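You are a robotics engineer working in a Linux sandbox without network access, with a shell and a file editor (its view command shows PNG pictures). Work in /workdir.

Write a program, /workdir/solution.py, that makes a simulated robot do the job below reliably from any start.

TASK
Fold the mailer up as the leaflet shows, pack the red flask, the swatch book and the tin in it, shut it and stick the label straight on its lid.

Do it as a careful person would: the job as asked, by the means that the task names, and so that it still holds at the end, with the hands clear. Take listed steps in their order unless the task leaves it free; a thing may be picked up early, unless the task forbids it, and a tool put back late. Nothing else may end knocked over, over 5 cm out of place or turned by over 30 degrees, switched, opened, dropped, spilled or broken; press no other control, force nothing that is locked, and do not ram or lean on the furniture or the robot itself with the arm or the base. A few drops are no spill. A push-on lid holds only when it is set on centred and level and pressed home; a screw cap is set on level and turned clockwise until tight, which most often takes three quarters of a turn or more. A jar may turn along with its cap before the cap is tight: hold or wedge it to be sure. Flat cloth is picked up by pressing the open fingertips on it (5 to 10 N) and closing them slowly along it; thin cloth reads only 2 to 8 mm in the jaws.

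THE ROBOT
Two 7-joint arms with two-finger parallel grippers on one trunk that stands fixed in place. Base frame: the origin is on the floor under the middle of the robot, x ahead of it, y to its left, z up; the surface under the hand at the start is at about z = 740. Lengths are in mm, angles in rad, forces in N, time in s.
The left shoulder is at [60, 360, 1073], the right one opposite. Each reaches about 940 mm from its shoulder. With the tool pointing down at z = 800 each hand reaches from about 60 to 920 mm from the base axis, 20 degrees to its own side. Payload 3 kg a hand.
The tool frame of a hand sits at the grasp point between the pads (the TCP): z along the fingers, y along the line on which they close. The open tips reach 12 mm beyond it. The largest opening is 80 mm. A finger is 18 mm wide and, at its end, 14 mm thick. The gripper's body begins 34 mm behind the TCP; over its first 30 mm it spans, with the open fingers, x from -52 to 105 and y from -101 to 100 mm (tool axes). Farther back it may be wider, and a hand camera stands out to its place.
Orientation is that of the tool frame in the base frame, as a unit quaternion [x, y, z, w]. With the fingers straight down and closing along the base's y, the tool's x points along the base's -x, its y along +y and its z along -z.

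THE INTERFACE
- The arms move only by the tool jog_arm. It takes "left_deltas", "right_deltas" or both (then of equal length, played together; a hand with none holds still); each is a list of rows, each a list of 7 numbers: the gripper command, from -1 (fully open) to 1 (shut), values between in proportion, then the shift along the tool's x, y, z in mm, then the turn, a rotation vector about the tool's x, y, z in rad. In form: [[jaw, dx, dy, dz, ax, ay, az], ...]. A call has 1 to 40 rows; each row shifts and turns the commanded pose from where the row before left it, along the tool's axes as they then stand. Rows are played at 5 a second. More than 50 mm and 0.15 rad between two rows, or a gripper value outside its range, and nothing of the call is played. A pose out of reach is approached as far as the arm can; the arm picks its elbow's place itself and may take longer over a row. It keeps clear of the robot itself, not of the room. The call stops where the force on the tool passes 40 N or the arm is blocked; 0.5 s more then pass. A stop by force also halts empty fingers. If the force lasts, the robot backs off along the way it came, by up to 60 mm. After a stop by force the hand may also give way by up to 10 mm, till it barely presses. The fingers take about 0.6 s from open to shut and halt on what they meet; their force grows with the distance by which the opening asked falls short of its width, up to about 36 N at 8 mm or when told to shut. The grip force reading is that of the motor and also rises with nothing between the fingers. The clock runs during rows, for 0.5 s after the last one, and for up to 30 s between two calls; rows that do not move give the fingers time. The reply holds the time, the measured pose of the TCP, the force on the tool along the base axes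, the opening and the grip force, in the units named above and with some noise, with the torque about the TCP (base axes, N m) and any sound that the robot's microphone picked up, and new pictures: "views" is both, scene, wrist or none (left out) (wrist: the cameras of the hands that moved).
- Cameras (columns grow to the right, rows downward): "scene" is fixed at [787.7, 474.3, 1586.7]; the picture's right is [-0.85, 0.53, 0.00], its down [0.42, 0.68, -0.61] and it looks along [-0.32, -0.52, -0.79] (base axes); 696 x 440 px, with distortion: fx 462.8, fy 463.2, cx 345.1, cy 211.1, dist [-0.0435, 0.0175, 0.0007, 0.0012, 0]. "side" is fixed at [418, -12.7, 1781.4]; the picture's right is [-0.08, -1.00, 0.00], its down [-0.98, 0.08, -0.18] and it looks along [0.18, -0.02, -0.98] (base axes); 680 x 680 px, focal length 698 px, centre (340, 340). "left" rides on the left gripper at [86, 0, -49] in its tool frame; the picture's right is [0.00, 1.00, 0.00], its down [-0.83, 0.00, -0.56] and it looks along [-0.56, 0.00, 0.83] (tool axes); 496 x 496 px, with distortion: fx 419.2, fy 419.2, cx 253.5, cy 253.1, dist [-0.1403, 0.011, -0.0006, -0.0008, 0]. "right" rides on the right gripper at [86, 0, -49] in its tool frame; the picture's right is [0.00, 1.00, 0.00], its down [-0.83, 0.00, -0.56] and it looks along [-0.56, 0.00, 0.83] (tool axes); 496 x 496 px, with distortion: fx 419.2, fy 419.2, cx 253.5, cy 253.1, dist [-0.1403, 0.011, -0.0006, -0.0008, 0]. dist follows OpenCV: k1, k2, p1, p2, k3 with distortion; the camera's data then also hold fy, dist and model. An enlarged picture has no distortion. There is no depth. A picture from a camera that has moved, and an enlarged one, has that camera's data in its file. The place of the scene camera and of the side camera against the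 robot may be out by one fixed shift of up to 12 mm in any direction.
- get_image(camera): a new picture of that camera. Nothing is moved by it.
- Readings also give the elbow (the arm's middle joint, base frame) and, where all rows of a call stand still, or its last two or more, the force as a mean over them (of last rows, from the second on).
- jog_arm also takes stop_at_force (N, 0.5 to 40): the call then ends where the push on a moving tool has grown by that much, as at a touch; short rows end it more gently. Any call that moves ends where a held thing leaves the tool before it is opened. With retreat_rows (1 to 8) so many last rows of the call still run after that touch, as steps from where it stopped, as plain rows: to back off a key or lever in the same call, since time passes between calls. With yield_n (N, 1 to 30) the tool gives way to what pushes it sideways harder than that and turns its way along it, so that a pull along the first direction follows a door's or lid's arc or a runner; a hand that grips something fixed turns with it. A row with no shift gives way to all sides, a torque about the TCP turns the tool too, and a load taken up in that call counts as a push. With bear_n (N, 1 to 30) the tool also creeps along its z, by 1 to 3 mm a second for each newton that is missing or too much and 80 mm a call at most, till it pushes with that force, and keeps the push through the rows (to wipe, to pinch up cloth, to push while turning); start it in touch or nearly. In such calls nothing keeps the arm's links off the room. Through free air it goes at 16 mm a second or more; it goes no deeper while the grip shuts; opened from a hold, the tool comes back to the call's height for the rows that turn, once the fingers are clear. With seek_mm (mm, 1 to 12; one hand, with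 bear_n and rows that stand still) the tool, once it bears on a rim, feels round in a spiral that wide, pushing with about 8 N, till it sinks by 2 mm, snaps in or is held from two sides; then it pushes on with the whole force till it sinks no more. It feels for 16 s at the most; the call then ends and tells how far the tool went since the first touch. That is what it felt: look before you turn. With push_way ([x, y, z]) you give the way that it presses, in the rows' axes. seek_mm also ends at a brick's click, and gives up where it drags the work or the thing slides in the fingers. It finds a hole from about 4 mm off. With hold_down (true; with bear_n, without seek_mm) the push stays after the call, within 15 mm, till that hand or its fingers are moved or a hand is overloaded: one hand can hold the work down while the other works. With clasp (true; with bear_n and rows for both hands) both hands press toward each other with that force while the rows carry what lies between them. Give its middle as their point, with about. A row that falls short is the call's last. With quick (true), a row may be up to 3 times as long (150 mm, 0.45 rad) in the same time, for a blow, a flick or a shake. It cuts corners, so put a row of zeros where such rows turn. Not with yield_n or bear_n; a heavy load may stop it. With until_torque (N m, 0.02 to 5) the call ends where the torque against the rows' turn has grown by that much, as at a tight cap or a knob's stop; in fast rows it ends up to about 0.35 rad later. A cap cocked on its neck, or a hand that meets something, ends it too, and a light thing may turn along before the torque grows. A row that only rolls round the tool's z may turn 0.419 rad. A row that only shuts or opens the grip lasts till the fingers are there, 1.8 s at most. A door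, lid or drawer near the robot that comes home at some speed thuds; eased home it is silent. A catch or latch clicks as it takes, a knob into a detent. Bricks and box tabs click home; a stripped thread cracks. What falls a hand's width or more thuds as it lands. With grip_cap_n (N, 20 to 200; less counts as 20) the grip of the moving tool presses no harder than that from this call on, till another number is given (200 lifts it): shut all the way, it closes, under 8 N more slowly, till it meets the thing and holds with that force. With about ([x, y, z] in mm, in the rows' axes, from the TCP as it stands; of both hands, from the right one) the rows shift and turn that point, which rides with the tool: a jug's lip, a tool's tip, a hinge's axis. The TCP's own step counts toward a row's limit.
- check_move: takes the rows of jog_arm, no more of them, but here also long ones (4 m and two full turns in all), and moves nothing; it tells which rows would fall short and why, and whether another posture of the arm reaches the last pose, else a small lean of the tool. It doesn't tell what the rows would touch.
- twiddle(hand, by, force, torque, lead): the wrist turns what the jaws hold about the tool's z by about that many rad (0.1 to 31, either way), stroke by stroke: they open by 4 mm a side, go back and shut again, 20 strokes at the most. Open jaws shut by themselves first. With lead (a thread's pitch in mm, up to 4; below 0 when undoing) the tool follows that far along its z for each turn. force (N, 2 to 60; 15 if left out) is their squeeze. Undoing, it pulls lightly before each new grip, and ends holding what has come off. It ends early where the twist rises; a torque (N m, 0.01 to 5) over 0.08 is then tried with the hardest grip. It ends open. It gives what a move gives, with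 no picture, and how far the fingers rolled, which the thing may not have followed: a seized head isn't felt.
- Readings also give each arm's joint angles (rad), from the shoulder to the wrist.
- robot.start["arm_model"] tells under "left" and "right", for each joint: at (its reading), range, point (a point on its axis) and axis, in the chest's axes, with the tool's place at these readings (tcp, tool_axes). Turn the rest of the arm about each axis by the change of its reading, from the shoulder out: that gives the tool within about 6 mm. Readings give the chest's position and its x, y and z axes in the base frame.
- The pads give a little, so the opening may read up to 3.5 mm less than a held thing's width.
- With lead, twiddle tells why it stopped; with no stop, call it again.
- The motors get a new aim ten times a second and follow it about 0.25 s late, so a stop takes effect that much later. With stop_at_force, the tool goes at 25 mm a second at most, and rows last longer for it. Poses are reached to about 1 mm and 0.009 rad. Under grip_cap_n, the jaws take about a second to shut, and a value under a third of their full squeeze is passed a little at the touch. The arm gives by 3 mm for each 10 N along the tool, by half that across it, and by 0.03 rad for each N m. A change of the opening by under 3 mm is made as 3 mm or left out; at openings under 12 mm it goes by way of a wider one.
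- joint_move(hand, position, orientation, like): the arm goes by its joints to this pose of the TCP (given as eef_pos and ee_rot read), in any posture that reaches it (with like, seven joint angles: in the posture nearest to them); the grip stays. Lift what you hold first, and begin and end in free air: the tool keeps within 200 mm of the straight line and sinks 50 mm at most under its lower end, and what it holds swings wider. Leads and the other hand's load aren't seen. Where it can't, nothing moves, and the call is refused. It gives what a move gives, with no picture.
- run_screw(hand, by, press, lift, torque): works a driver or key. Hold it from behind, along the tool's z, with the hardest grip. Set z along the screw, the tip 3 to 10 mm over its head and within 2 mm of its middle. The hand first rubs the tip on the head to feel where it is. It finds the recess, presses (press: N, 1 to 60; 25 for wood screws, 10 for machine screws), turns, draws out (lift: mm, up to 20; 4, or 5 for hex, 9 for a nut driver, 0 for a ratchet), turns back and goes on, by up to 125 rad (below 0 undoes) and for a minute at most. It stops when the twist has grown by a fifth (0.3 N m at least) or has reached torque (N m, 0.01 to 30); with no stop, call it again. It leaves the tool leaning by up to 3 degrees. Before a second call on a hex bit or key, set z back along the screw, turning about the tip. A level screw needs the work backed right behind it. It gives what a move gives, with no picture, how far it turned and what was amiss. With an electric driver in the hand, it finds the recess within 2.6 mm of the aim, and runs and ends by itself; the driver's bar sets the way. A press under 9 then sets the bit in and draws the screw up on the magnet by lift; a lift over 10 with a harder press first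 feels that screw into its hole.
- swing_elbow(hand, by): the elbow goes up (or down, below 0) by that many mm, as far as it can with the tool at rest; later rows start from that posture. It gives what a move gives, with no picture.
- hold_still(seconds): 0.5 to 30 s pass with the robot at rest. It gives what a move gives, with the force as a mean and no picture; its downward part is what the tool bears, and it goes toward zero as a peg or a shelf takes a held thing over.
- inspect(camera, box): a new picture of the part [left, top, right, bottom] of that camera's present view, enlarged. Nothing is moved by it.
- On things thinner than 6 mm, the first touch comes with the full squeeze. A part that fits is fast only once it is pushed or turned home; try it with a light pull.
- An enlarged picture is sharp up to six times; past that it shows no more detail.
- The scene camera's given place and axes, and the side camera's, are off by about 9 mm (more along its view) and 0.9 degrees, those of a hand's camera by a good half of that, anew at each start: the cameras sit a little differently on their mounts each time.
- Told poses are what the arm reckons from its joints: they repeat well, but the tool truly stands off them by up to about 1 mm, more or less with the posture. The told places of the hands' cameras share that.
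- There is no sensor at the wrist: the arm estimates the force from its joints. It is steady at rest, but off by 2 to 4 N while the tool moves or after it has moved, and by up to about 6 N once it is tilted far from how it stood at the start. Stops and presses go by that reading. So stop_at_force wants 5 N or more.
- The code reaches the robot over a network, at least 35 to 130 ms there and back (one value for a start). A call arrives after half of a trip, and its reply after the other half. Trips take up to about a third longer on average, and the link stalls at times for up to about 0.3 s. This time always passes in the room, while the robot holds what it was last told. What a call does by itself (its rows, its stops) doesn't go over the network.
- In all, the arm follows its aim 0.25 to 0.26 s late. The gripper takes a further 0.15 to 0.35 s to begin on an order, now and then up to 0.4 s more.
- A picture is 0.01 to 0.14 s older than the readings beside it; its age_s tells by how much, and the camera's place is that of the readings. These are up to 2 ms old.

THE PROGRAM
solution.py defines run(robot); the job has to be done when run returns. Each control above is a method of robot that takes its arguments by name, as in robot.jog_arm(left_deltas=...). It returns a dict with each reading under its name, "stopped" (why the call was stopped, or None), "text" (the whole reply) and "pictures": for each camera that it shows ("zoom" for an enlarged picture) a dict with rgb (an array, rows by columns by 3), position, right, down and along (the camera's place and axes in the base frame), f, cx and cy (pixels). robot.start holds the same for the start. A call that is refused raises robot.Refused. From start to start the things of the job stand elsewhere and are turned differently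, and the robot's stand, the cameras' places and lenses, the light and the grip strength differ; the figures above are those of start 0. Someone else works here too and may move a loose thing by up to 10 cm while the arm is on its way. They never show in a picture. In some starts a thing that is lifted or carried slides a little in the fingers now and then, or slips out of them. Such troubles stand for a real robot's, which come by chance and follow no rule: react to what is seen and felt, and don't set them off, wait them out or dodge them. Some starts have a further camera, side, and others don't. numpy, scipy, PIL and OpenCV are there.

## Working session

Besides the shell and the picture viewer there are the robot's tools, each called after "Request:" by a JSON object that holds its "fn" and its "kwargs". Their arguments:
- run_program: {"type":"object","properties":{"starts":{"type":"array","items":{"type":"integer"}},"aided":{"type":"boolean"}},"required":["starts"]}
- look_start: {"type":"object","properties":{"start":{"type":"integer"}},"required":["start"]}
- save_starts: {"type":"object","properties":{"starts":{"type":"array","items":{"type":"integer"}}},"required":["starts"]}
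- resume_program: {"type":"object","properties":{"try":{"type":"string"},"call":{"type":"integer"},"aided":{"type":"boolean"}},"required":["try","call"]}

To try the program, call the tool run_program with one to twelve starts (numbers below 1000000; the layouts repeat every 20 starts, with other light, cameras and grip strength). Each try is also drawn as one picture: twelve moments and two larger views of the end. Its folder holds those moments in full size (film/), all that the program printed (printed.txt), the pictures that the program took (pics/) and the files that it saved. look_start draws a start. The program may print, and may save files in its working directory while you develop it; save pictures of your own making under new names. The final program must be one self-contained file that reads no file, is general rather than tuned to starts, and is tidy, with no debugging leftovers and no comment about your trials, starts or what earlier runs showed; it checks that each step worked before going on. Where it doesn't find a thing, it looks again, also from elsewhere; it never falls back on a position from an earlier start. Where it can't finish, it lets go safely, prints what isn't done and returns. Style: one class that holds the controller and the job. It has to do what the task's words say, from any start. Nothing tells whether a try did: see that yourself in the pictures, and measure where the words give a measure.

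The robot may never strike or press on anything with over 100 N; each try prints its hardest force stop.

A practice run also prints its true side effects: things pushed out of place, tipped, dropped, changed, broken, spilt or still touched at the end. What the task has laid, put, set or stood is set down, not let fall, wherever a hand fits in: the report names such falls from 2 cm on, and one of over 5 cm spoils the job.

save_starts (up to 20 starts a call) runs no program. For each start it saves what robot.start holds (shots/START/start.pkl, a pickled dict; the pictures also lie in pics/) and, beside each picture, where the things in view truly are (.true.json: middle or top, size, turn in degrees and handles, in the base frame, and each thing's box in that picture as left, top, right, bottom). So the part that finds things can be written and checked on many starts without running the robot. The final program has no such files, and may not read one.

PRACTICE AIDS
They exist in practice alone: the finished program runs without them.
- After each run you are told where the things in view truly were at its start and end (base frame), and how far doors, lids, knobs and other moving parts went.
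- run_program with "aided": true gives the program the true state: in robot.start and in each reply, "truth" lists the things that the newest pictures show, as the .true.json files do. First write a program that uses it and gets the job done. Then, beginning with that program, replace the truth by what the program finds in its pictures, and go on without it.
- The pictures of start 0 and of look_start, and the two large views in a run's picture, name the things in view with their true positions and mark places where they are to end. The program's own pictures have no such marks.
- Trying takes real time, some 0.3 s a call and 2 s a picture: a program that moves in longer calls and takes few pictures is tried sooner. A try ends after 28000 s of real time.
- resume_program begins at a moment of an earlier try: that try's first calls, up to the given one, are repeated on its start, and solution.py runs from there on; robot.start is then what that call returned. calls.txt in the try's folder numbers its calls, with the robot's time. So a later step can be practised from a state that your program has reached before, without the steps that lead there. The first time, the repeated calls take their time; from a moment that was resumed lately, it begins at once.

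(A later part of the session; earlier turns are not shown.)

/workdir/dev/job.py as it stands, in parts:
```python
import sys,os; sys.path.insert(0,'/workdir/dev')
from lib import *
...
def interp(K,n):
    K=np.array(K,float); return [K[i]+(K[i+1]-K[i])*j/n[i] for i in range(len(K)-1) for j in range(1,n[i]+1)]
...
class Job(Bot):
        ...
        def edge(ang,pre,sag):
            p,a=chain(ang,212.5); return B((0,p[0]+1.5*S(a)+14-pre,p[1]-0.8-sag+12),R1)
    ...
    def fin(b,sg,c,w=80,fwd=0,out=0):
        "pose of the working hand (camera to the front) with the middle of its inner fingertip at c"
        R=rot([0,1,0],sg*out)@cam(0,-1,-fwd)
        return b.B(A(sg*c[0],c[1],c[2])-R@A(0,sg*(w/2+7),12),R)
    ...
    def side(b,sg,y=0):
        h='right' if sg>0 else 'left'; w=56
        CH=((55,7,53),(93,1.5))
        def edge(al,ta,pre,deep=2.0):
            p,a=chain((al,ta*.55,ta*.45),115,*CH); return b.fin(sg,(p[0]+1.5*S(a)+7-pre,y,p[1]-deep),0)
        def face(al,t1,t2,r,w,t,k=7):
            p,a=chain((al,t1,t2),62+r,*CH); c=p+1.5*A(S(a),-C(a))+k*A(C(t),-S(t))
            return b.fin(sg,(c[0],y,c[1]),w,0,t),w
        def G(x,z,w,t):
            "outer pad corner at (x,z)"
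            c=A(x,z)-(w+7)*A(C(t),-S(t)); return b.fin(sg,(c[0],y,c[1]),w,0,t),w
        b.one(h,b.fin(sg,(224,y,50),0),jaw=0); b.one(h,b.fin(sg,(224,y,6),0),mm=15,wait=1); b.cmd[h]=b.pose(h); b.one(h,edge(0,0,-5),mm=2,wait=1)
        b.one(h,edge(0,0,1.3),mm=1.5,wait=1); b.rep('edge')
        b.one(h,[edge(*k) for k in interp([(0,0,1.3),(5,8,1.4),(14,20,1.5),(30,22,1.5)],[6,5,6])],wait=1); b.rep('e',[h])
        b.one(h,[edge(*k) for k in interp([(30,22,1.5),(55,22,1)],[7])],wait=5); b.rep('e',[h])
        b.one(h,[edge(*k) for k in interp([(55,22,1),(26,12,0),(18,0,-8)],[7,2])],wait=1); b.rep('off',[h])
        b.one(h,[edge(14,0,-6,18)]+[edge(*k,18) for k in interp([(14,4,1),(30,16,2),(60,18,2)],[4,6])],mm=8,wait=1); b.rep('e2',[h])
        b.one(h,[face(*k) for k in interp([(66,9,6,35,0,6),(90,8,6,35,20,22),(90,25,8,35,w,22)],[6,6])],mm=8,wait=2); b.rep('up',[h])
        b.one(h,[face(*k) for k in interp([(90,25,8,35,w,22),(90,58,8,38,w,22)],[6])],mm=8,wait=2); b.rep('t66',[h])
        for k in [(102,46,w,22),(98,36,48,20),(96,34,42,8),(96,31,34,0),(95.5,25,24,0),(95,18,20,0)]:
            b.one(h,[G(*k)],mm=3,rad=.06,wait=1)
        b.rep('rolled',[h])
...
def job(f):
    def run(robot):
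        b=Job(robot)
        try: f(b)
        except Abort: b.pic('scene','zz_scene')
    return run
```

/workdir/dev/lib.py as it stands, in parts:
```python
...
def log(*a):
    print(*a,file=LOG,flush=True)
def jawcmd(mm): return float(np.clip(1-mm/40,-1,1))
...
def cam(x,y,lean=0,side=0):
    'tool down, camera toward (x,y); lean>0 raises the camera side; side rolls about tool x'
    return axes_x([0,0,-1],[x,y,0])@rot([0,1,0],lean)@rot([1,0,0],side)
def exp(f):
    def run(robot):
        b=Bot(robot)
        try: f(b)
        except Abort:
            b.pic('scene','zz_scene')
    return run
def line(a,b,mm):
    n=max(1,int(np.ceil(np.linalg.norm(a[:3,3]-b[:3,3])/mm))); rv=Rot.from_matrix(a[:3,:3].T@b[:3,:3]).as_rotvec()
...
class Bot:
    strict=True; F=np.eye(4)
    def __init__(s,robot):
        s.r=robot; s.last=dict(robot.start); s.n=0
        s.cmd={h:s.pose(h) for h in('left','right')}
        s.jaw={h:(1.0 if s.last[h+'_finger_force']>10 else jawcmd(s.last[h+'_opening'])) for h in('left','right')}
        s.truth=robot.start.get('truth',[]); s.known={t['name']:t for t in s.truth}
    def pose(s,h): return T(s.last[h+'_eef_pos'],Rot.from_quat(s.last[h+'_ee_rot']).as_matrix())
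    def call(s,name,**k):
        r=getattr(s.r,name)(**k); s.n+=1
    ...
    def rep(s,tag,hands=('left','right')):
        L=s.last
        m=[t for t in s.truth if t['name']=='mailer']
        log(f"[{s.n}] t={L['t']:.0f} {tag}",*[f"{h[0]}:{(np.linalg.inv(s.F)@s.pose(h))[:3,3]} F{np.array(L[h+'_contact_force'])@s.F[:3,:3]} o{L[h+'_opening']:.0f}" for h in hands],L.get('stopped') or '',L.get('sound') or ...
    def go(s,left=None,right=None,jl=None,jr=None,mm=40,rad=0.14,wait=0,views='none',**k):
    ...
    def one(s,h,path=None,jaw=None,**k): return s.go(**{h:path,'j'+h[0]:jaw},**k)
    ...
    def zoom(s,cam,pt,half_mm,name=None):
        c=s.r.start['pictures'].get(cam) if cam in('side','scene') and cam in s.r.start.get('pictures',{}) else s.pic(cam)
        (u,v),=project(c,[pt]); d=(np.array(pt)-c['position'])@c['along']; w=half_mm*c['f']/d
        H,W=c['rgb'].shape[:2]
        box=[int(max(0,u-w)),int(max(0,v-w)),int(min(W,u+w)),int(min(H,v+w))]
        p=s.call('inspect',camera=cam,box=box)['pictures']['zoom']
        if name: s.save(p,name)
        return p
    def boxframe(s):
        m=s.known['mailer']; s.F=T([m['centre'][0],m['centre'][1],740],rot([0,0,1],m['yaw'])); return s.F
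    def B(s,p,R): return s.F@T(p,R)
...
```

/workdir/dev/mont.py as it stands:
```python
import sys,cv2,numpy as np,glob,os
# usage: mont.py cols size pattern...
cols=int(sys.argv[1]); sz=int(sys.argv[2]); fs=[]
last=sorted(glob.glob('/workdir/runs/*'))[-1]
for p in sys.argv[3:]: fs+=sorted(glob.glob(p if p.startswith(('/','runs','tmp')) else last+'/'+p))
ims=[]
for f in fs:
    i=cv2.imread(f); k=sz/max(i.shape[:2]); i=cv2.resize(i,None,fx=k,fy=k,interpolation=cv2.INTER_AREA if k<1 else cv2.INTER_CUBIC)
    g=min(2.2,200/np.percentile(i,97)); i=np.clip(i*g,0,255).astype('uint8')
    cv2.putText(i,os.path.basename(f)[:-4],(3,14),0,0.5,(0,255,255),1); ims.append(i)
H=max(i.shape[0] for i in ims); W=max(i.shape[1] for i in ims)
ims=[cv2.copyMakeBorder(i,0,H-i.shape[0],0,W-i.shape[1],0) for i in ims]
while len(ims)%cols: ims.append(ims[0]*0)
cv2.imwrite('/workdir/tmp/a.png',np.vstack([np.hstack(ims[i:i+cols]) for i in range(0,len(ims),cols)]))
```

Request:
{"fn": "resume_program", "kwargs": {"try": "047_start18", "call": 112, "aided": true}}

```text
start 18: the program ran to its end; ended at 320 s after 21 calls; force stops 0; side effects: proof box left front ear is still touched; proof box left back ear is still touched; picture: runs/049_start18/film.png
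truly, at the start (base frame, mm): mailer middle [542.0, 18.0, 742.0], turned -149.0 degrees; red flask middle [513.0, 276.0, 749.0], turned 25.0 degrees; mailer inside top [544.0, 15.0, 743.0], turned -149.0 degrees; swatch book middle [590.0, 340.0, 748.0], turned 2.0 degrees; tin middle [415.0, 385.0, 749.0], turned -53.0 degrees; label middle [451.0, -357.0, 815.0], turned -65.0 degrees; mailer tuck flap middle [667.0, -192.0, 741.0], turned to 0.0 degrees (shut 90.0, open 0.0); mailer lid middle [627.0, -125.0, 742.0], turned to 0.0 degrees (shut 90.0, open 0.0); mailer left lid wing middle [715.0, -74.0, 742.0], turned to 0.0 degrees (shut 90.0, open 0.0); mailer right lid wing middle [540.0, -178.0, 742.0], turned to -0.0 degrees (shut 90.0, open 0.0); mailer back wall middle [585.0, -54.0, 742.0], turned to -0.1 degrees (shut 90.0, open 0.0); mailer left front ear middle [598.0, 148.0, 742.0], turned to -0.0 degrees (shut 90.0, open 0.0); label feeder middle [491.0, -338.0, 777.0], turned -65.0 degrees; mailer left back ear middle [683.0, 6.0, 742.0], turned to -0.0 degrees (shut 90.0, open 0.0); mailer right back ear middle [486.0, -112.0, 742.0], turned to -0.0 degrees (shut 90.0, open 0.0); mailer leaflet middle [882.0, 18.0, 873.0], turned -90.0 degrees
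truly, at the end (base frame, mm): mailer middle [542.0, 72.0, 741.0], turned -90.0 degrees; red flask middle [467.0, 297.0, 749.0], turned -10.0 degrees; mailer inside top [546.0, 72.0, 743.0], turned -90.0 degrees; label middle [451.0, -357.0, 815.0], turned -65.0 degrees; mailer right wall top middle [542.0, -23.0, 799.0], turned to 56.3 degrees (shut 90.0, open 0.0); mailer left front ear middle [511.0, 162.0, 767.0], turned to 88.0 degrees (shut 90.0, open 0.0); mailer left back ear middle [573.0, 166.0, 767.0], turned to 80.3 degrees (shut 90.0, open 0.0); mailer right inner wall middle [542.0, 0.0, 784.0], turned to 77.3 degrees (shut 90.0, open 0.0); mailer left outer wall middle [542.0, 193.0, 742.0], turned to 0.8 degrees (shut 90.0, open 0.0); mailer right outer wall middle [542.0, -24.0, 769.0], turned to 85.3 degrees (shut 90.0, open 0.0); mailer right lid wing middle [608.0, -30.0, 852.0], turned to -0.2 degrees (shut 90.0, open 0.0); mailer right front ear middle [511.0, -18.0, 767.0], turned to 89.3 degrees (shut 90.0, open 0.0); mailer left lid wing middle [607.0, 174.0, 852.0], turned to -0.0 degrees (shut 90.0, open 0.0); mailer left inner wall middle [542.0, 254.0, 743.0], turned to -0.0 degrees (shut 90.0, open 0.0); mailer front wall middle [487.0, 72.0, 769.0], turned to 91.8 degrees (shut 90.0, open 0.0); mailer back wall middle [598.0, 72.0, 769.0], turned to 91.7 degrees (shut 90.0, open 0.0)
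truly, parts that move: mailer tuck flap turns from 90 (shut) to 0 (open) degrees: 0 at the start, 0 to 0 on the way, 0 at the end; mailer lid turns from 90 (shut) to 0 (open) degrees: 0 at the start, 0 to 0 on the way, 0 at the end; mailer left lid wing turns from 90 (shut) to 0 (open) degrees: 0 at the start, 0 to 0 on the way, -0 at the end; mailer right lid wing turns from 90 (shut) to 0 (open) degrees: -0 at the start, -0.3 to -0 on the way, -0.2 at the end; mailer back wall turns from 90 (shut) to 0 (open) degrees: -0.1 at the start, -0.1 to 91.7 on the way, 91.7 at the end; mailer left front ear turns from 90 (shut) to 0 (open) degrees: -0 at the start, -0 to 88 on the way, 88 at the end; mailer left back ear turns from 90 (shut) to 0 (open) degrees: -0 at the start, -0 to 80.4 on the way, 80.3 at the end; mailer right back ear turns from 90 (shut) to 0 (open) degrees: -0 at the start, -0 to 89.6 on the way, 89.3 at the end
```

```bash
cd /workdir; dev/L 250; python3 dev/mont.py 3 500 "runs/049_start18/a?.png"
```

```text
/workdir/runs/049_start18
[0] t=302 start l:[-95.6  -0.1  61.8] F[ 2.2  1.5 14.2] o48 r:[85.4 -7.  30.6] F[1.2 0.1 0.7] o20   | bw=92 fw=92 lbe=78 lfe=85 rfe=90 riw=93 row=89 rwt=72 ([542.0, 71.0, 742.0], -90.0, 0)
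[3] t=304 pinch l:[-95.9   0.1  61.7] F[ 1.8  1.6 14. ] o47 r:[88.5 -6.4 30.5] F[-0.4 -1.  -0.5] o9   | fw=92 lbe=80 lfe=88 rbe=90 rfe=90 riw=111 row=90 rwt=69 ([542.0, 72.0, 742.0], -90.0, 0)
[6] t=306 pinch down l:[-95.8   0.   61.7] F[ 2.3  2.3 13.7] o47 r:[88.6 -6.3 30.3] F[ 0.3 -4.4  5.4] o9   | fw=92 lbe=80 lfe=88 rbe=90 rfe=90 riw=111 row=90 rwt=69 ([542.0, 72.0, 741.0], -90.0, 0)
[9] t=309 14 l:[-95.7   0.   61.7] F[ 2.1  1.9 13.7] o47 r:[88.3 -6.5 30.3] F[-1.9 -2.  -1. ] o14   | fw=92 lbe=80 lfe=88 rbe=90 rfe=90 riw=108 row=90 rwt=68 ([542.0, 72.0, 742.0], -90.0, 0)
[10] t=310 z24 l:[-95.7   0.   61.7] F[ 2.3  2.1 13.6] o47 r:[89.  -5.2 25.9] F[ 0.5 -2.2  5. ] o14   | bw=92 fw=92 lbe=80 lfe=88 rbe=90 rfe=90 riw=108 row=90 rwt=69 ([542.0, 72.0, 741.0], -90.0, 0)
[11] t=312 z21 l:[-95.7   0.   61.7] F[ 2.5  2.4 13.5] o47 r:[88.8 -5.1 25.7] F[ 3.  -2.6 11.5] o14   | bw=92 fw=92 lbe=80 lfe=88 rbe=90 rfe=90 riw=107 row=90 rwt=70 ([542.0, 72.0, 741.0], -90.0, 0)
[12] t=313 z18 l:[-95.7   0.   61.7] F[ 2.5  2.8 13.1] o47 r:[88.7 -5.  25.6] F[ 5.8 -5.9 18.9] o14   | bw=92 fw=92 lbe=80 lfe=88 rbe=90 rfe=90 riw=107 row=90 rwt=70 ([542.0, 72.0, 741.0], -90.0, 0)
[15] t=315 pinch l:[-95.7   0.   61.8] F[ 2.7  3.  12.9] o47 r:[88.7 -4.9 25.7] F[ 3.1 -5.5 18.8] o9   | bw=92 fw=92 lbe=80 lfe=88 rbe=90 rfe=90 riw=110 row=90 rwt=70 ([542.0, 72.0, 741.0], -90.0, 0)
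[18] t=317 open l:[-95.6   0.   61.7] F[ 2.4  1.9 13.8] o47 r:[89.2 -6.  30.1] F[-0.6 -2.2 -2. ] o30   | fw=92 lbe=80 lfe=88 rbe=90 rfe=90 riw=99 row=89 rwt=67 ([542.0, 72.0, 741.0], -90.0, 0)
[19] t=320 up l:[-95.1   0.2  61.8] F[ 3.1  1.7 14. ] o47 r:[89.4 -6.6 99.9] F[-0.1 -1.3 -1. ] o30   | fw=92 lbe=80 lfe=88 rbe=89 rfe=89 riw=78 row=85 rwt=57 ([542.0, 72.0, 741.0], -90.0, 0)
```

View /workdir/tmp/a.png

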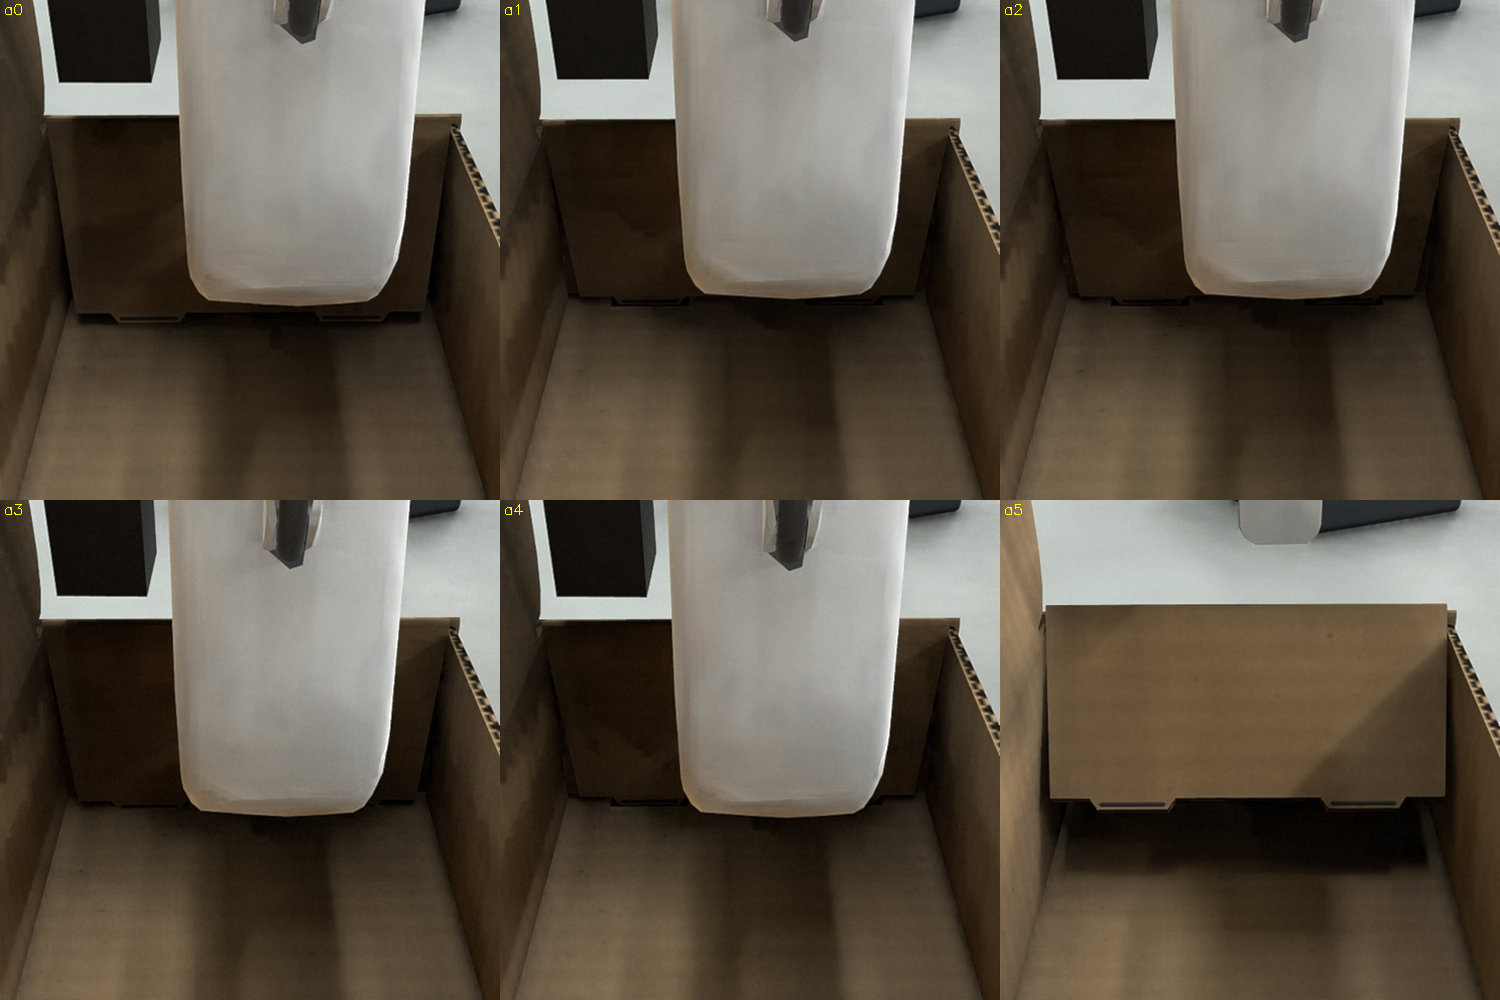

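```bash
cd /workdir; cat > solution.py <<'E'
import sys,os; sys.path.insert(0,'/workdir/dev')
from job import *
@job
def run(b):
    b.boxframe(); B=b.B; b.jaw['right']=jawcmd(20)
    b.strict=False
    R=cam(0,-1); V='both'
    def z(n): b.zoom('left',B((85,0,20),np.eye(3))[:3,3],70,n)
    b.go(right=[(B((87,-6,38),R),20)],mm=2,wait=2)
    b.go(right=[(B((89.5,-6,38),R),0)],mm=2,wait=7,views=V,grip_cap_n=20); b.rep('pinch'); log(b.last['right_finger_force'])
    for zz in (33,29,26,23):
        b.go(right=[(B((89.5,-6,zz),R),0)],mm=2,wait=2,views=V); b.rep(f'drag z{zz}',['right'])
    z('a0')
    b.go(right=[(B((89.5,-6,34),R),0)],mm=4,wait=1)
    b.go(right=[(B((89.5,-6,34),R),30)],mm=4,wait=3); b.rep('open')
    b.go(right=[(B((89.5,-6,90),R),30)],mm=10,wait=3,views=V); b.rep('up'); z('a1')
    b.go(right=[(B((90,-6,80),R),0)],mm=10,wait=3)
    for zz in (73,71,69,67,65,63):
        b.go(right=[(B((90,-6,zz),R),0)],mm=2,wait=2,views=V); b.rep(f'tip z{zz}',['right'])
    z('a2')
E
```

```text
(no output)
```

Request:
{"fn": "resume_program", "kwargs": {"try": "047_start18", "call": 112, "aided": true}}

```text
start 18: the program ran to its end; ended at 328 s after 22 calls; force stops 0; side effects: proof box left front ear is still touched; proof box left back ear is still touched; proof box right roll is still touched; proof box right inner is still touched; picture: runs/050_start18/film.png
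truly, at the start (base frame, mm): mailer middle [542.0, 18.0, 742.0], turned -149.0 degrees; red flask middle [513.0, 276.0, 749.0], turned 25.0 degrees; mailer inside top [544.0, 15.0, 743.0], turned -149.0 degrees; swatch book middle [590.0, 340.0, 748.0], turned 2.0 degrees; tin middle [415.0, 385.0, 749.0], turned -53.0 degrees; label middle [451.0, -357.0, 815.0], turned -65.0 degrees; mailer tuck flap middle [667.0, -192.0, 741.0], turned to 0.0 degrees (shut 90.0, open 0.0); mailer lid middle [627.0, -125.0, 742.0], turned to 0.0 degrees (shut 90.0, open 0.0); mailer left lid wing middle [715.0, -74.0, 742.0], turned to 0.0 degrees (shut 90.0, open 0.0); mailer right lid wing middle [540.0, -178.0, 742.0], turned to -0.0 degrees (shut 90.0, open 0.0); mailer back wall middle [585.0, -54.0, 742.0], turned to -0.1 degrees (shut 90.0, open 0.0); mailer left front ear middle [598.0, 148.0, 742.0], turned to -0.0 degrees (shut 90.0, open 0.0); label feeder middle [491.0, -338.0, 777.0], turned -65.0 degrees; mailer left back ear middle [683.0, 6.0, 742.0], turned to -0.0 degrees (shut 90.0, open 0.0); mailer right back ear middle [486.0, -112.0, 742.0], turned to -0.0 degrees (shut 90.0, open 0.0); mailer leaflet middle [882.0, 18.0, 873.0], turned -90.0 degrees
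truly, at the end (base frame, mm): mailer middle [542.0, 71.0, 741.0], turned -90.0 degrees; red flask middle [467.0, 297.0, 749.0], turned -10.0 degrees; mailer inside top [546.0, 71.0, 743.0], turned -90.0 degrees; label middle [451.0, -357.0, 815.0], turned -65.0 degrees; mailer right wall top middle [542.0, -24.0, 798.0], turned to 72.0 degrees (shut 90.0, open 0.0); mailer right inner wall middle [542.0, 1.0, 784.0], turned to 58.2 degrees (shut 90.0, open 0.0); mailer right outer wall middle [542.0, -25.0, 769.0], turned to 84.2 degrees (shut 90.0, open 0.0); mailer left front ear middle [511.0, 163.0, 767.0], turned to 86.7 degrees (shut 90.0, open 0.0); mailer left back ear middle [574.0, 166.0, 767.0], turned to 78.5 degrees (shut 90.0, open 0.0); mailer right front ear middle [511.0, -19.0, 767.0], turned to 89.3 degrees (shut 90.0, open 0.0); mailer left outer wall middle [542.0, 192.0, 742.0], turned to 1.0 degrees (shut 90.0, open 0.0); mailer right lid wing middle [607.0, -31.0, 852.0], turned to -0.2 degrees (shut 90.0, open 0.0); mailer left lid wing middle [607.0, 173.0, 852.0], turned to -0.0 degrees (shut 90.0, open 0.0); mailer left inner wall middle [542.0, 253.0, 743.0], turned to -0.0 degrees (shut 90.0, open 0.0); mailer front wall middle [486.0, 71.0, 769.0], turned to 91.6 degrees (shut 90.0, open 0.0); mailer back wall middle [598.0, 71.0, 769.0], turned to 91.6 degrees (shut 90.0, open 0.0)
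truly, parts that move: mailer tuck flap turns from 90 (shut) to 0 (open) degrees: 0 at the start, 0 to 0 on the way, 0 at the end; mailer lid turns from 90 (shut) to 0 (open) degrees: 0 at the start, 0 to 0 on the way, 0 at the end; mailer left lid wing turns from 90 (shut) to 0 (open) degrees: 0 at the start, 0 to 0 on the way, -0 at the end; mailer right lid wing turns from 90 (shut) to 0 (open) degrees: -0 at the start, -0.3 to -0 on the way, -0.2 at the end; mailer back wall turns from 90 (shut) to 0 (open) degrees: -0.1 at the start, -0.1 to 91.8 on the way, 91.6 at the end; mailer left front ear turns from 90 (shut) to 0 (open) degrees: -0 at the start, -0 to 87.1 on the way, 86.7 at the end; mailer left back ear turns from 90 (shut) to 0 (open) degrees: -0 at the start, -0 to 79.5 on the way, 78.5 at the end; mailer right back ear turns from 90 (shut) to 0 (open) degrees: -0 at the start, -0 to 89.6 on the way, 89.3 at the end
```

```bash
cd /workdir; dev/L 250
```

```text
/workdir/runs/050_start18
[2] t=306 pinch l:[-95.6  -0.1  61.7] F[ 2.2  1.5 14.3] o48 r:[89.7 -5.6 38.4] F[ 2.  -0.6 -1.1] o9   | bw=92 fw=92 lbe=79 lfe=87 rfe=90 riw=111 row=90 rwt=69 ([542.0, 71.0, 742.0], -90.0, 0)
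17.9
[3] t=308 drag z33 r:[89.7 -5.7 37.2] F[ 4.7 -2.8  8.4] o9   | bw=92 fw=92 lbe=79 lfe=87 rfe=90 riw=111 row=90 rwt=69 ([542.0, 71.0, 741.0], -90.0, 0)
[4] t=309 drag z29 r:[89.6 -5.6 37.2] F[ 6.9 -5.7 17.2] o9   | bw=92 fw=92 lbe=79 lfe=87 rfe=90 riw=111 row=90 rwt=69 ([542.0, 71.0, 741.0], -90.0, 0)
[5] t=310 drag z26 r:[89.4 -5.2 35.8] F[ 7.5 -6.9 22.4] o9   | bw=92 fw=92 lbe=79 lfe=87 rfe=90 riw=111 row=90 rwt=69 ([542.0, 72.0, 741.0], -90.0, 0)
  ?? off right 10.9 ["right joints allow a turn about the tool's z of: [2.094, -4.887]"]
[6] t=312 drag z23 r:[89.4 -4.6 33.8] F[ 7.6 -5.2 22.8] o9   | bw=92 fw=92 lbe=80 lfe=87 rfe=90 riw=111 row=90 rwt=69 ([542.0, 72.0, 741.0], -90.0, 0)
[10] t=315 open l:[-95.4  -0.1  61.7] F[ 2.9  2.  14. ] o47 r:[89.5 -4.2 33.4] F[-0.1 -0.2  1.3] o30   | fw=92 lbe=79 lfe=87 rbe=90 rfe=90 riw=99 row=89 rwt=65 ([542.0, 72.0, 741.0], -90.0, 0)
  ?? off right 11.3 ["right joints allow a turn about the tool's z of: [2.094, -4.887]"]
[11] t=318 up l:[-95.   -0.2  61.8] F[ 3.7  1.9 13.3] o47 r:[89.6 -6.6 78.7] F[-0.  -1.2 -2.1] o30   | fw=92 lbe=79 lfe=87 low=1 rbe=89 rfe=89 riw=79 row=86 rwt=56 ([542.0, 71.0, 742.0], -90.0, 0)
[15] t=321 tip z73 r:[89.6 -5.9 73.8] F[2.3 0.2 0.7] o0   | bw=92 fw=92 lbe=79 lfe=87 low=1 rfe=89 riw=75 row=85 rwt=54 ([542.0, 71.0, 741.0], -90.0, 0)
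[16] t=322 tip z71 r:[89.6 -5.9 73.4] F[ 2.4 -0.1  3.7] o0   | bw=92 fw=92 lbe=79 lfe=87 low=1 rfe=89 riw=74 row=85 rwt=55 ([542.0, 71.0, 741.0], -90.0, 0)
[17] t=324 tip z69 r:[89.6 -6.1 73.1] F[ 3.2 -1.2  7.3] o0   | bw=92 fw=92 lbe=79 lfe=87 low=1 rfe=89 riw=70 row=85 rwt=57 ([542.0, 71.0, 741.0], -90.0, 0)
[18] t=325 tip z67 r:[88.9 -6.1 72. ] F[ 2.4 -2.5 10.2] o0   | bw=92 fw=92 lbe=79 lfe=87 low=1 rfe=89 riw=66 row=85 rwt=66 ([542.0, 71.0, 741.0], -90.0, 0)
[19] t=326 tip z65 r:[88.9 -6.  71.5] F[ 2.1 -4.1 14. ] o0   | bw=92 fw=92 lbe=78 lfe=87 low=1 rfe=89 riw=62 row=84 rwt=70 ([542.0, 71.0, 741.0], -90.0, 0)
[20] t=327 tip z63 r:[88.8 -6.  71.3] F[ 2.8 -5.  16.7] o0   | bw=92 fw=92 lbe=78 lfe=87 low=1 rfe=89 riw=58 row=84 rwt=72 ([542.0, 71.0, 741.0], -90.0, 0)
```

```bash
cd /workdir
python3 - <<'E'
import json,glob
for s in range(20):
    f=glob.glob(f'shots/{s}/pics/*scene.true.json')[0]; d=json.load(open(f))
    d=d if isinstance(d,list) else d.get('things',d)
    k={t['name']:t for t in d}
    print(s,*[(n.split()[-1],k[n]['centre'][:2],k[n]['yaw']) for n in('mailer','red flask','swatch book','tin','label feeder') if n in k])
E
```

```text
0 ('mailer', [556.0, -63.0], -123.0) ('flask', [471.0, 275.0], 169.0) ('book', [657.0, 255.0], 120.0) ('tin', [552.0, 272.0], 171.0) ('feeder', [709.0, -350.0], -122.0)
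1 ('mailer', [401.0, -75.0], -49.0) ('flask', [381.0, 247.0], -84.0) ('book', [419.0, 427.0], -93.0) ('tin', [575.0, 234.0], 34.0)
2 ('mailer', [415.0, -63.0], -100.0) ('flask', [492.0, 134.0], 63.0) ('book', [478.0, 263.0], -120.0) ('tin', [306.0, 137.0], 10.0) ('feeder', [599.0, -433.0], -94.0)
3 ('mailer', [446.0, -42.0], -106.0) ('flask', [393.0, 159.0], 132.0) ('book', [437.0, 349.0], 164.0) ('tin', [550.0, 257.0], -60.0) ('feeder', [491.0, -355.0], -53.0)
4 ('mailer', [432.0, -154.0], -79.0) ('flask', [437.0, 214.0], -77.0) ('book', [513.0, 75.0], 156.0) ('tin', [394.0, 128.0], 77.0) ('feeder', [548.0, -426.0], -61.0)
5 ('mailer', [343.0, -25.0], -86.0) ('flask', [476.0, 262.0], -54.0) ('book', [535.0, 368.0], 62.0) ('tin', [277.0, 300.0], -40.0) ('feeder', [554.0, -321.0], -77.0)
6 ('mailer', [372.0, -3.0], -82.0) ('flask', [372.0, 249.0], 68.0) ('book', [538.0, 309.0], 114.0) ('tin', [430.0, 347.0], 151.0)
7 ('mailer', [386.0, 8.0], 150.0) ('flask', [307.0, 224.0], -104.0) ('book', [574.0, 287.0], -22.0) ('tin', [411.0, 366.0], -27.0) ('feeder', [505.0, -328.0], -77.0)
8 ('mailer', [395.0, -37.0], -104.0) ('flask', [326.0, 192.0], -82.0) ('book', [539.0, 206.0], -167.0) ('tin', [553.0, 74.0], -110.0)
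9 ('mailer', [481.0, 54.0], -94.0) ('flask', [348.0, 179.0], 140.0) ('book', [406.0, 342.0], 98.0) ('tin', [611.0, 352.0], -1.0)
10 ('mailer', [583.0, 22.0], -179.0) ('flask', [461.0, 173.0], 166.0) ('book', [682.0, 219.0], 158.0) ('tin', [599.0, 242.0], -56.0)
11 ('mailer', [490.0, -27.0], -103.0) ('flask', [548.0, 296.0], 57.0) ('book', [666.0, 191.0], -134.0) ('tin', [761.0, 270.0], 21.0) ('feeder', [550.0, -371.0], -75.0)
12 ('mailer', [435.0, 68.0], 55.0) ('flask', [389.0, 490.0], -97.0) ('book', [501.0, 354.0], -103.0) ('tin', [329.0, 327.0], -108.0)
13 ('mailer', [552.0, 94.0], -100.0) ('flask', [508.0, 267.0], 2.0) ('book', [584.0, 389.0], 172.0) ('tin', [742.0, 284.0], 12.0)
14 ('mailer', [398.0, -25.0], -121.0) ('flask', [250.0, 207.0], -6.0) ('book', [314.0, 291.0], 84.0) ('tin', [362.0, 210.0], 61.0) ('feeder', [464.0, -353.0], -115.0)
15 ('mailer', [340.0, -38.0], -90.0) ('flask', [578.0, 169.0], -79.0) ('book', [379.0, 303.0], 18.0) ('tin', [633.0, 291.0], 9.0) ('feeder', [543.0, -298.0], -93.0)
16 ('mailer', [364.0, -5.0], -105.0) ('flask', [509.0, 312.0], -167.0) ('book', [512.0, 443.0], 175.0) ('tin', [400.0, 291.0], 143.0) ('feeder', [575.0, -257.0], -121.0)
17 ('mailer', [417.0, -7.0], -108.0) ('flask', [538.0, 257.0], -94.0) ('book', [334.0, 380.0], -27.0) ('tin', [549.0, 364.0], -99.0) ('feeder', [596.0, -308.0], -108.0)
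18 ('mailer', [542.0, 18.0], -149.0) ('flask', [513.0, 276.0], 25.0) ('book', [590.0, 340.0], 2.0) ('tin', [415.0, 385.0], -53.0) ('feeder', [491.0, -338.0], -65.0)
19 ('mailer', [490.0, -49.0], -105.0) ('flask', [392.0, 253.0], 32.0) ('book', [707.0, 218.0], 13.0) ('tin', [562.0, 371.0], 67.0) ('feeder', [555.0, -355.0], -105.0)
```

```bash
cd /workdir; cat > solution.py <<'E'
import sys,os; sys.path.insert(0,'/workdir/dev')
from job import *
@job
def run(b):
    b.boxframe(); B=b.B
    RL=cam(-1,0,-20)
    b.go(left=B((-55,0,120),RL),right=b.fin(1,(224,0,150)),jl=0)
    b.go(left=B((-55,0,24),RL),mm=15); b.go(left=B((-55,0,10),RL),mm=2,wait=2); b.rep('hold')
    b.side(1,0)
    b.strict=False
    R=cam(0,-1); V='both'
    b.go(right=[(B((89.5,0,31),R),0)],mm=2,wait=7,views=V); b.rep('pinch')
    b.go(right=[(B((89,0,31),R),14)],mm=2,wait=5,views=V); b.rep('14')
    for zz in (25,22,19,16):
        b.go(right=[(B((89,0,zz),R),14)],mm=2,wait=2,views=V); b.rep(f'z{zz}',['right'])
    b.go(right=[(B((89.5,0,16),R),0)],mm=2,wait=5,views=V); b.rep('pinch')
    b.go(right=[(B((89.5,0,30),R),0)],mm=4,wait=3)
    b.go(right=[(B((89.5,0,30),R),30)],mm=4,wait=3); b.rep('open')
    b.go(right=[(B((89.5,0,100),R),30)],mm=10,wait=3,views=V); b.rep('up')
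E
```

```text
(no output)
```

Request:
{"fn": "run_program", "kwargs": {"starts": [13], "aided": true}}

```text
start 13: the program ran to its end; ended at 13 s after 8 calls; force stops 1, the hardest at 40 N; side effects: proof box is still touched; picture: runs/051_start13/film.png
truly, at the start (base frame, mm): mailer middle [552.0, 94.0, 742.0], turned -100.0 degrees; red flask middle [508.0, 267.0, 752.0], turned 2.0 degrees; mailer inside top [556.0, 94.0, 743.0], turned -100.0 degrees; swatch book middle [584.0, 389.0, 748.0], turned 172.0 degrees; tin middle [742.0, 284.0, 749.0], turned 12.0 degrees; label middle [555.0, -352.0, 815.0], turned -113.0 degrees; mailer right inner wall middle [522.0, -85.0, 741.0], turned to 0.0 degrees (shut 90.0, open 0.0); mailer right wall top middle [527.0, -55.0, 741.0], turned to 0.0 degrees (shut 90.0, open 0.0); mailer right outer wall middle [532.0, -25.0, 741.0], turned to 0.0 degrees (shut 90.0, open 0.0); mailer right front ear middle [452.0, -5.0, 742.0], turned to -0.0 degrees (shut 90.0, open 0.0); mailer right back ear middle [615.0, -33.0, 741.0], turned to 0.0 degrees (shut 90.0, open 0.0); mailer front wall middle [470.0, 108.0, 742.0], turned to 0.0 degrees (shut 90.0, open 0.0); mailer left front ear middle [490.0, 221.0, 741.0], turned to -0.0 degrees (shut 90.0, open 0.0); mailer back wall middle [635.0, 80.0, 742.0], turned to -0.0 degrees (shut 90.0, open 0.0); mailer right lid wing middle [701.0, -34.0, 741.0], turned to 0.0 degrees (shut 90.0, open 0.0); mailer left inner wall middle [582.0, 274.0, 741.0], turned to 0.0 degrees (shut 90.0, open 0.0)
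truly, at the end (base frame, mm): mailer middle [553.0, 95.0, 741.0], turned -100.0 degrees; red flask middle [509.0, 267.0, 752.0], turned 2.0 degrees; mailer inside top [557.0, 94.0, 743.0], turned -100.0 degrees; swatch book middle [584.0, 389.0, 748.0], turned 172.0 degrees; tin middle [742.0, 284.0, 749.0], turned 12.0 degrees; label middle [555.0, -352.0, 815.0], turned -113.0 degrees; mailer right inner wall middle [523.0, -85.0, 742.0], turned to -0.0 degrees (shut 90.0, open 0.0); mailer left outer wall middle [573.0, 214.0, 741.0], turned to -0.0 degrees (shut 90.0, open 0.0); mailer right wall top middle [528.0, -55.0, 742.0], turned to -0.0 degrees (shut 90.0, open 0.0); mailer front wall middle [470.0, 109.0, 742.0], turned to 0.1 degrees (shut 90.0, open 0.0); mailer left wall top middle [578.0, 245.0, 741.0], turned to -0.0 degrees (shut 90.0, open 0.0); mailer back wall middle [636.0, 81.0, 741.0], turned to -0.0 degrees (shut 90.0, open 0.0); mailer left front ear middle [490.0, 222.0, 742.0], turned to -0.0 degrees (shut 90.0, open 0.0); mailer left back ear middle [653.0, 194.0, 742.0], turned to 0.0 degrees (shut 90.0, open 0.0); mailer right outer wall middle [533.0, -25.0, 742.0], turned to 0.0 degrees (shut 90.0, open 0.0); mailer left inner wall middle [583.0, 274.0, 741.0], turned to 0.0 degrees (shut 90.0, open 0.0)
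truly, parts that move: mailer right inner wall turns from 90 (shut) to 0 (open) degrees: 0 at the start, 0 to 0 on the way, -0 at the end; mailer right wall top turns from 90 (shut) to 0 (open) degrees: 0 at the start, 0 to 0 on the way, -0 at the end; mailer right outer wall turns from 90 (shut) to 0 (open) degrees: 0 at the start, 0 to 0 on the way, 0 at the end; mailer right front ear turns from 90 (shut) to 0 (open) degrees: -0 at the start, -0 to -0 on the way, -0 at the end; mailer right back ear turns from 90 (shut) to 0 (open) degrees: 0 at the start, 0 to 0 on the way, 0 at the end; mailer front wall turns from 90 (shut) to 0 (open) degrees: 0 at the start, 0 to 0.1 on the way, 0.1 at the end; mailer left front ear turns from 90 (shut) to 0 (open) degrees: -0 at the start, -0 to -0 on the way, -0 at the end; mailer back wall turns from 90 (shut) to 0 (open) degrees: -0 at the start, -0 to -0 on the way, -0 at the end
```

```bash
cd /workdir; dev/L 250
```

```text
/workdir/runs/051_start13
[3] t=8 hold l:[-54.9  -0.1  16.9] F[ 1.9 -4.1 17.8] o0 r:[271.2  -0.4 162.6] F[-0.6  0.6 -1.4] o80   |  ([552.0, 94.0, 741.0], -100.0, 0)
  !! call 7 stopped in row 3 (right hand): the force on the tool passed its limit at 40 N (the readings are from after the stop); the commanded pose is now the measured one
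[7] t=13 ABORT l:[-55.1   0.1  17.2] F[2.4 0.3 0. ] o0 r:[226.7   0.7  12.7] F[2.5 0.3 0.5] o10   |  ([553.0, 94.0, 742.0], -100.0, 0)
```

```bash
cd /workdir; cut -c1-400 runs/051_start13/calls.txt; ls runs/051_start13 runs/051_start13/film
```

```text
1 3.4 s jog_arm
2 5.3 s jog_arm
3 7.7 s jog_arm
4 9.0 s jog_arm
5 10.4 s jog_arm
6 12.1 s jog_arm
7 13.2 s jog_arm
8 13.2 s get_image
runs/051_start13:
calls.txt
film
film.png
log.txt
pics
printed.txt
solution.py
zz_scene.pkl
zz_scene.png

runs/051_start13/film:
00_0s.png
01_0s.png
02_5s.png
03_5s.png
04_5s.png
05_10s.png
06_10s.png
07_13s.png
08_13s.png
09_13s.png
10_13s.png
11_13s.png
```

View /workdir/runs/051_start13/film.png

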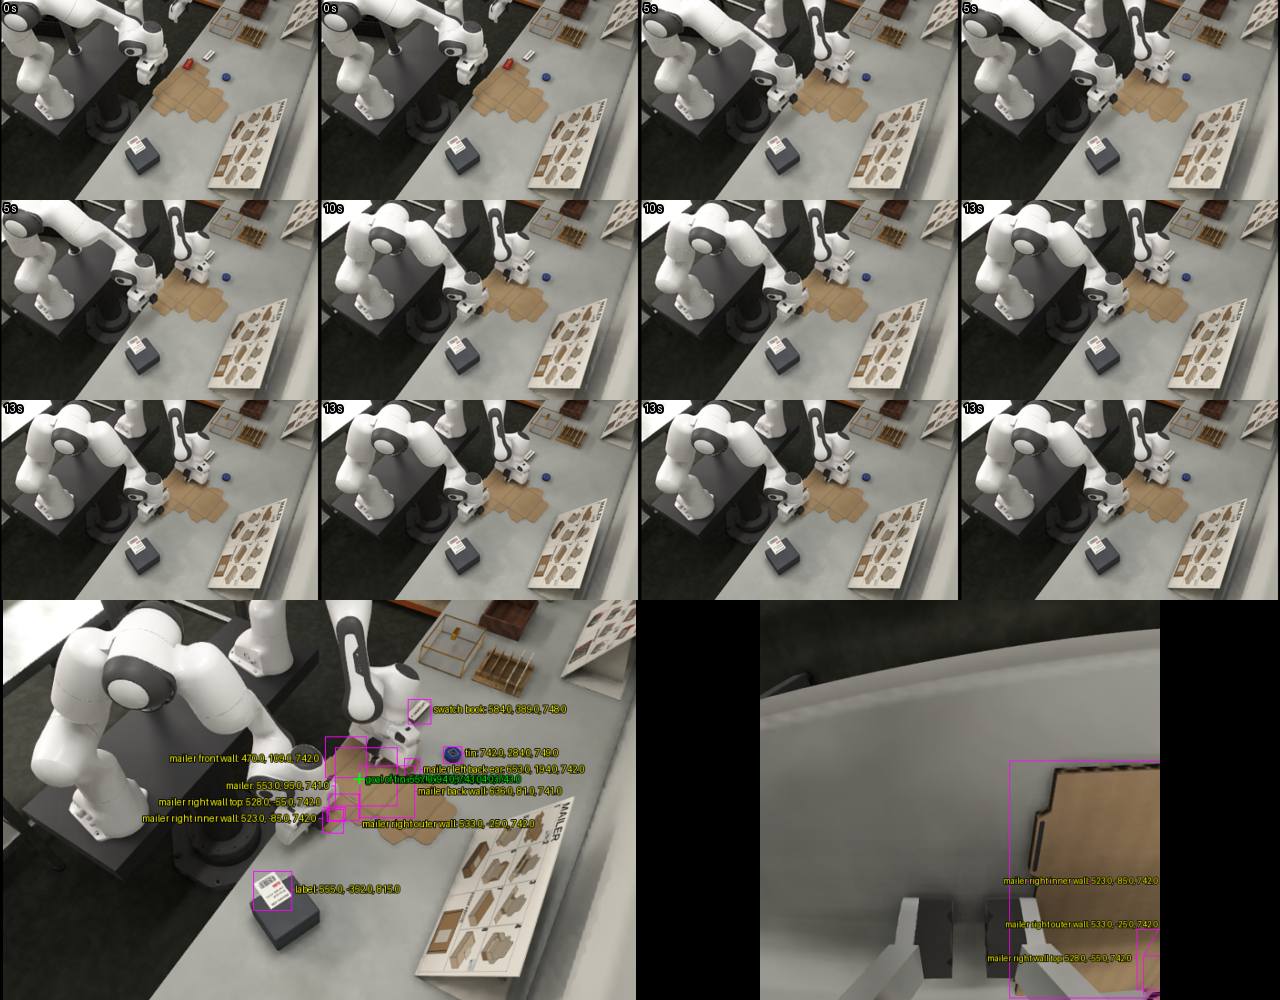

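```bash
cd /workdir; python3 - <<'E'
import re
s=open('dev/lib.py').read()
s=s.replace("        return r\n    def angles","        if s.verbose: s.rep('.'+name)\n        return r\n    def angles").replace("strict=True;","strict=True; verbose=False;")
open('dev/lib.py','w').write(s)
E
sed -i "s/    b.side(1,0)/    b.verbose=True; b.side(1,0); b.verbose=False/" solution.py
```

```text
(no output)
```

Request:
{"fn": "run_program", "kwargs": {"starts": [13], "aided": true}}

```text
start 13: the program ran to its end; ended at 14 s after 8 calls; force stops 1, the hardest at 40 N; side effects: none; picture: runs/052_start13/film.png
truly, at the start (base frame, mm): mailer middle [552.0, 94.0, 742.0], turned -100.0 degrees; red flask middle [508.0, 267.0, 752.0], turned 2.0 degrees; mailer inside top [556.0, 94.0, 743.0], turned -100.0 degrees; swatch book middle [584.0, 389.0, 748.0], turned 172.0 degrees; tin middle [742.0, 284.0, 749.0], turned 12.0 degrees; label middle [555.0, -352.0, 815.0], turned -113.0 degrees; mailer right inner wall middle [522.0, -85.0, 741.0], turned to 0.0 degrees (shut 90.0, open 0.0); mailer right wall top middle [527.0, -55.0, 741.0], turned to 0.0 degrees (shut 90.0, open 0.0); mailer right outer wall middle [532.0, -25.0, 741.0], turned to 0.0 degrees (shut 90.0, open 0.0); mailer right front ear middle [452.0, -5.0, 742.0], turned to -0.0 degrees (shut 90.0, open 0.0); mailer right back ear middle [615.0, -33.0, 741.0], turned to 0.0 degrees (shut 90.0, open 0.0); mailer front wall middle [470.0, 108.0, 742.0], turned to 0.0 degrees (shut 90.0, open 0.0); mailer left front ear middle [490.0, 221.0, 741.0], turned to -0.0 degrees (shut 90.0, open 0.0); mailer back wall middle [635.0, 80.0, 742.0], turned to -0.0 degrees (shut 90.0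, open 0.0); mailer right lid wing middle [701.0, -34.0, 741.0], turned to 0.0 degrees (shut 90.0, open 0.0); mailer left inner wall middle [582.0, 274.0, 741.0], turned to 0.0 degrees (shut 90.0, open 0.0)
truly, at the end (base frame, mm): mailer middle [553.0, 96.0, 742.0], turned -100.0 degrees; red flask middle [509.0, 268.0, 752.0], turned 2.0 degrees; mailer inside top [557.0, 95.0, 743.0], turned -100.0 degrees; swatch book middle [584.0, 389.0, 748.0], turned 172.0 degrees; tin middle [742.0, 284.0, 749.0], turned 12.0 degrees; label middle [555.0, -352.0, 815.0], turned -113.0 degrees; mailer right inner wall middle [523.0, -84.0, 742.0], turned to 0.0 degrees (shut 90.0, open 0.0); mailer left outer wall middle [573.0, 215.0, 741.0], turned to -0.0 degrees (shut 90.0, open 0.0); mailer right wall top middle [528.0, -54.0, 742.0], turned to 0.0 degrees (shut 90.0, open 0.0); mailer front wall middle [471.0, 110.0, 742.0], turned to 0.1 degrees (shut 90.0, open 0.0); mailer back wall middle [636.0, 82.0, 742.0], turned to 0.0 degrees (shut 90.0, open 0.0); mailer left wall top middle [578.0, 246.0, 741.0], turned to -0.0 degrees (shut 90.0, open 0.0); mailer left front ear middle [491.0, 223.0, 742.0], turned to -0.0 degrees (shut 90.0, open 0.0); mailer left back ear middle [654.0, 195.0, 742.0], turned to 0.0 degrees (shut 90.0, open 0.0); mailer right outer wall middle [533.0, -23.0, 742.0], turned to 0.0 degrees (shut 90.0, open 0.0); mailer left inner wall middle [583.0, 276.0, 742.0], turned to 0.0 degrees (shut 90.0, open 0.0)
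truly, parts that move: mailer right inner wall turns from 90 (shut) to 0 (open) degrees: 0 at the start, 0 to 0 on the way, 0 at the end; mailer right wall top turns from 90 (shut) to 0 (open) degrees: 0 at the start, 0 to 0 on the way, 0 at the end; mailer right outer wall turns from 90 (shut) to 0 (open) degrees: 0 at the start, 0 to 0 on the way, 0 at the end; mailer right front ear turns from 90 (shut) to 0 (open) degrees: -0 at the start, -0 to -0 on the way, -0 at the end; mailer right back ear turns from 90 (shut) to 0 (open) degrees: 0 at the start, 0 to 0 on the way, 0 at the end; mailer front wall turns from 90 (shut) to 0 (open) degrees: 0 at the start, 0 to 0.1 on the way, 0.1 at the end; mailer left front ear turns from 90 (shut) to 0 (open) degrees: -0 at the start, -0 to -0 on the way, -0 at the end; mailer back wall turns from 90 (shut) to 0 (open) degrees: -0 at the start, -0 to -0 on the way, 0 at the end
```

```bash
cd /workdir; dev/L 250
```

```text
/workdir/runs/052_start13
[3] t=8 hold l:[-54.9  -0.1  16.9] F[ 1.9 -4.1 17.8] o0 r:[271.2  -0.4 162.6] F[-0.6  0.6 -1.4] o80   |  ([552.0, 94.0, 741.0], -100.0, 0)
[4] t=9 .jog_arm l:[-55.    0.2  16.8] F[ 2.9 -4.4 20. ] o0 r:[231.2  -0.   62.6] F[1.1 0.8 1. ] o0   |  ([553.0, 94.0, 741.0], -100.0, 0)
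[5] t=10 .jog_arm l:[-55.    0.2  16.8] F[ 2.6 -4.6 20.3] o0 r:[230.9  -0.   18.8] F[ 1.5 -0.8 -0.5] o0   |  ([553.0, 94.0, 741.0], -100.0, 0)
[6] t=12 .jog_arm l:[-55.    0.3  16.8] F[ 2.6 -4.2 20.2] o0 r:[227.9  -0.5  12.2] F[ 2.1 -2.9  3.9] o0   |  ([553.0, 94.0, 741.0], -100.0, 0)
  !! call 7 stopped in row 4 (right hand): the force on the tool passed its limit at 40 N (the readings are from after the stop); the commanded pose is now the measured one
[7] t=13 .jog_arm l:[-55.2   0.2  17.2] F[ 2.4 -0.6  1.4] o0 r:[225.2  -0.3  12.6] F[ 1.  -0.2 -1.4] o1   |  ([553.0, 94.0, 741.0], -100.0, 0)
[7] t=13 ABORT l:[-55.2   0.2  17.2] F[ 2.4 -0.6  1.4] o0 r:[225.2  -0.3  12.6] F[ 1.  -0.2 -1.4] o1   |  ([553.0, 94.0, 741.0], -100.0, 0)
[8] t=13 .get_image l:[-55.2   0.2  17.2] F[ 2.4 -0.6  1.4] o0 r:[225.2  -0.3  12.6] F[ 1.  -0.2 -1.4] o1   |  ([553.0, 96.0, 742.0], -100.0, 0)
```

```bash
cd /workdir; python3 - <<'E'
s=open('dev/job.py').read()
old=s[s.index("        b.one(h,b.fin(sg,(224,y,50),0),jaw=0)"):s.index("        b.one(h,[edge(*k) for k in interp([(0,0,1.3)")]
new='''        b.one(h,b.fin(sg,(224,y,50),0),jaw=0); b.one(h,b.fin(sg,(224,y,6),0),mm=15,wait=1); b.one(h,edge(0,0,-6,0),mm=2)
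        b.one(h,edge(0,0,-1.5,0.7),mm=1,wait=1); b.rep('near',[h])
        b.one(h,edge(0,0,1.3),mm=1,wait=1); b.rep('edge',[h])
'''
s=s.replace(old,new).replace("def edge(al,ta,pre,deep=2.0)","def edge(al,ta,pre,deep=1.2)")
open('dev/job.py','w').write(s)
E
sed -i "s/    b.verbose=True; b.side(1,0); b.verbose=False/    b.side(1,0)/" solution.py
```

```text
(no output)
```

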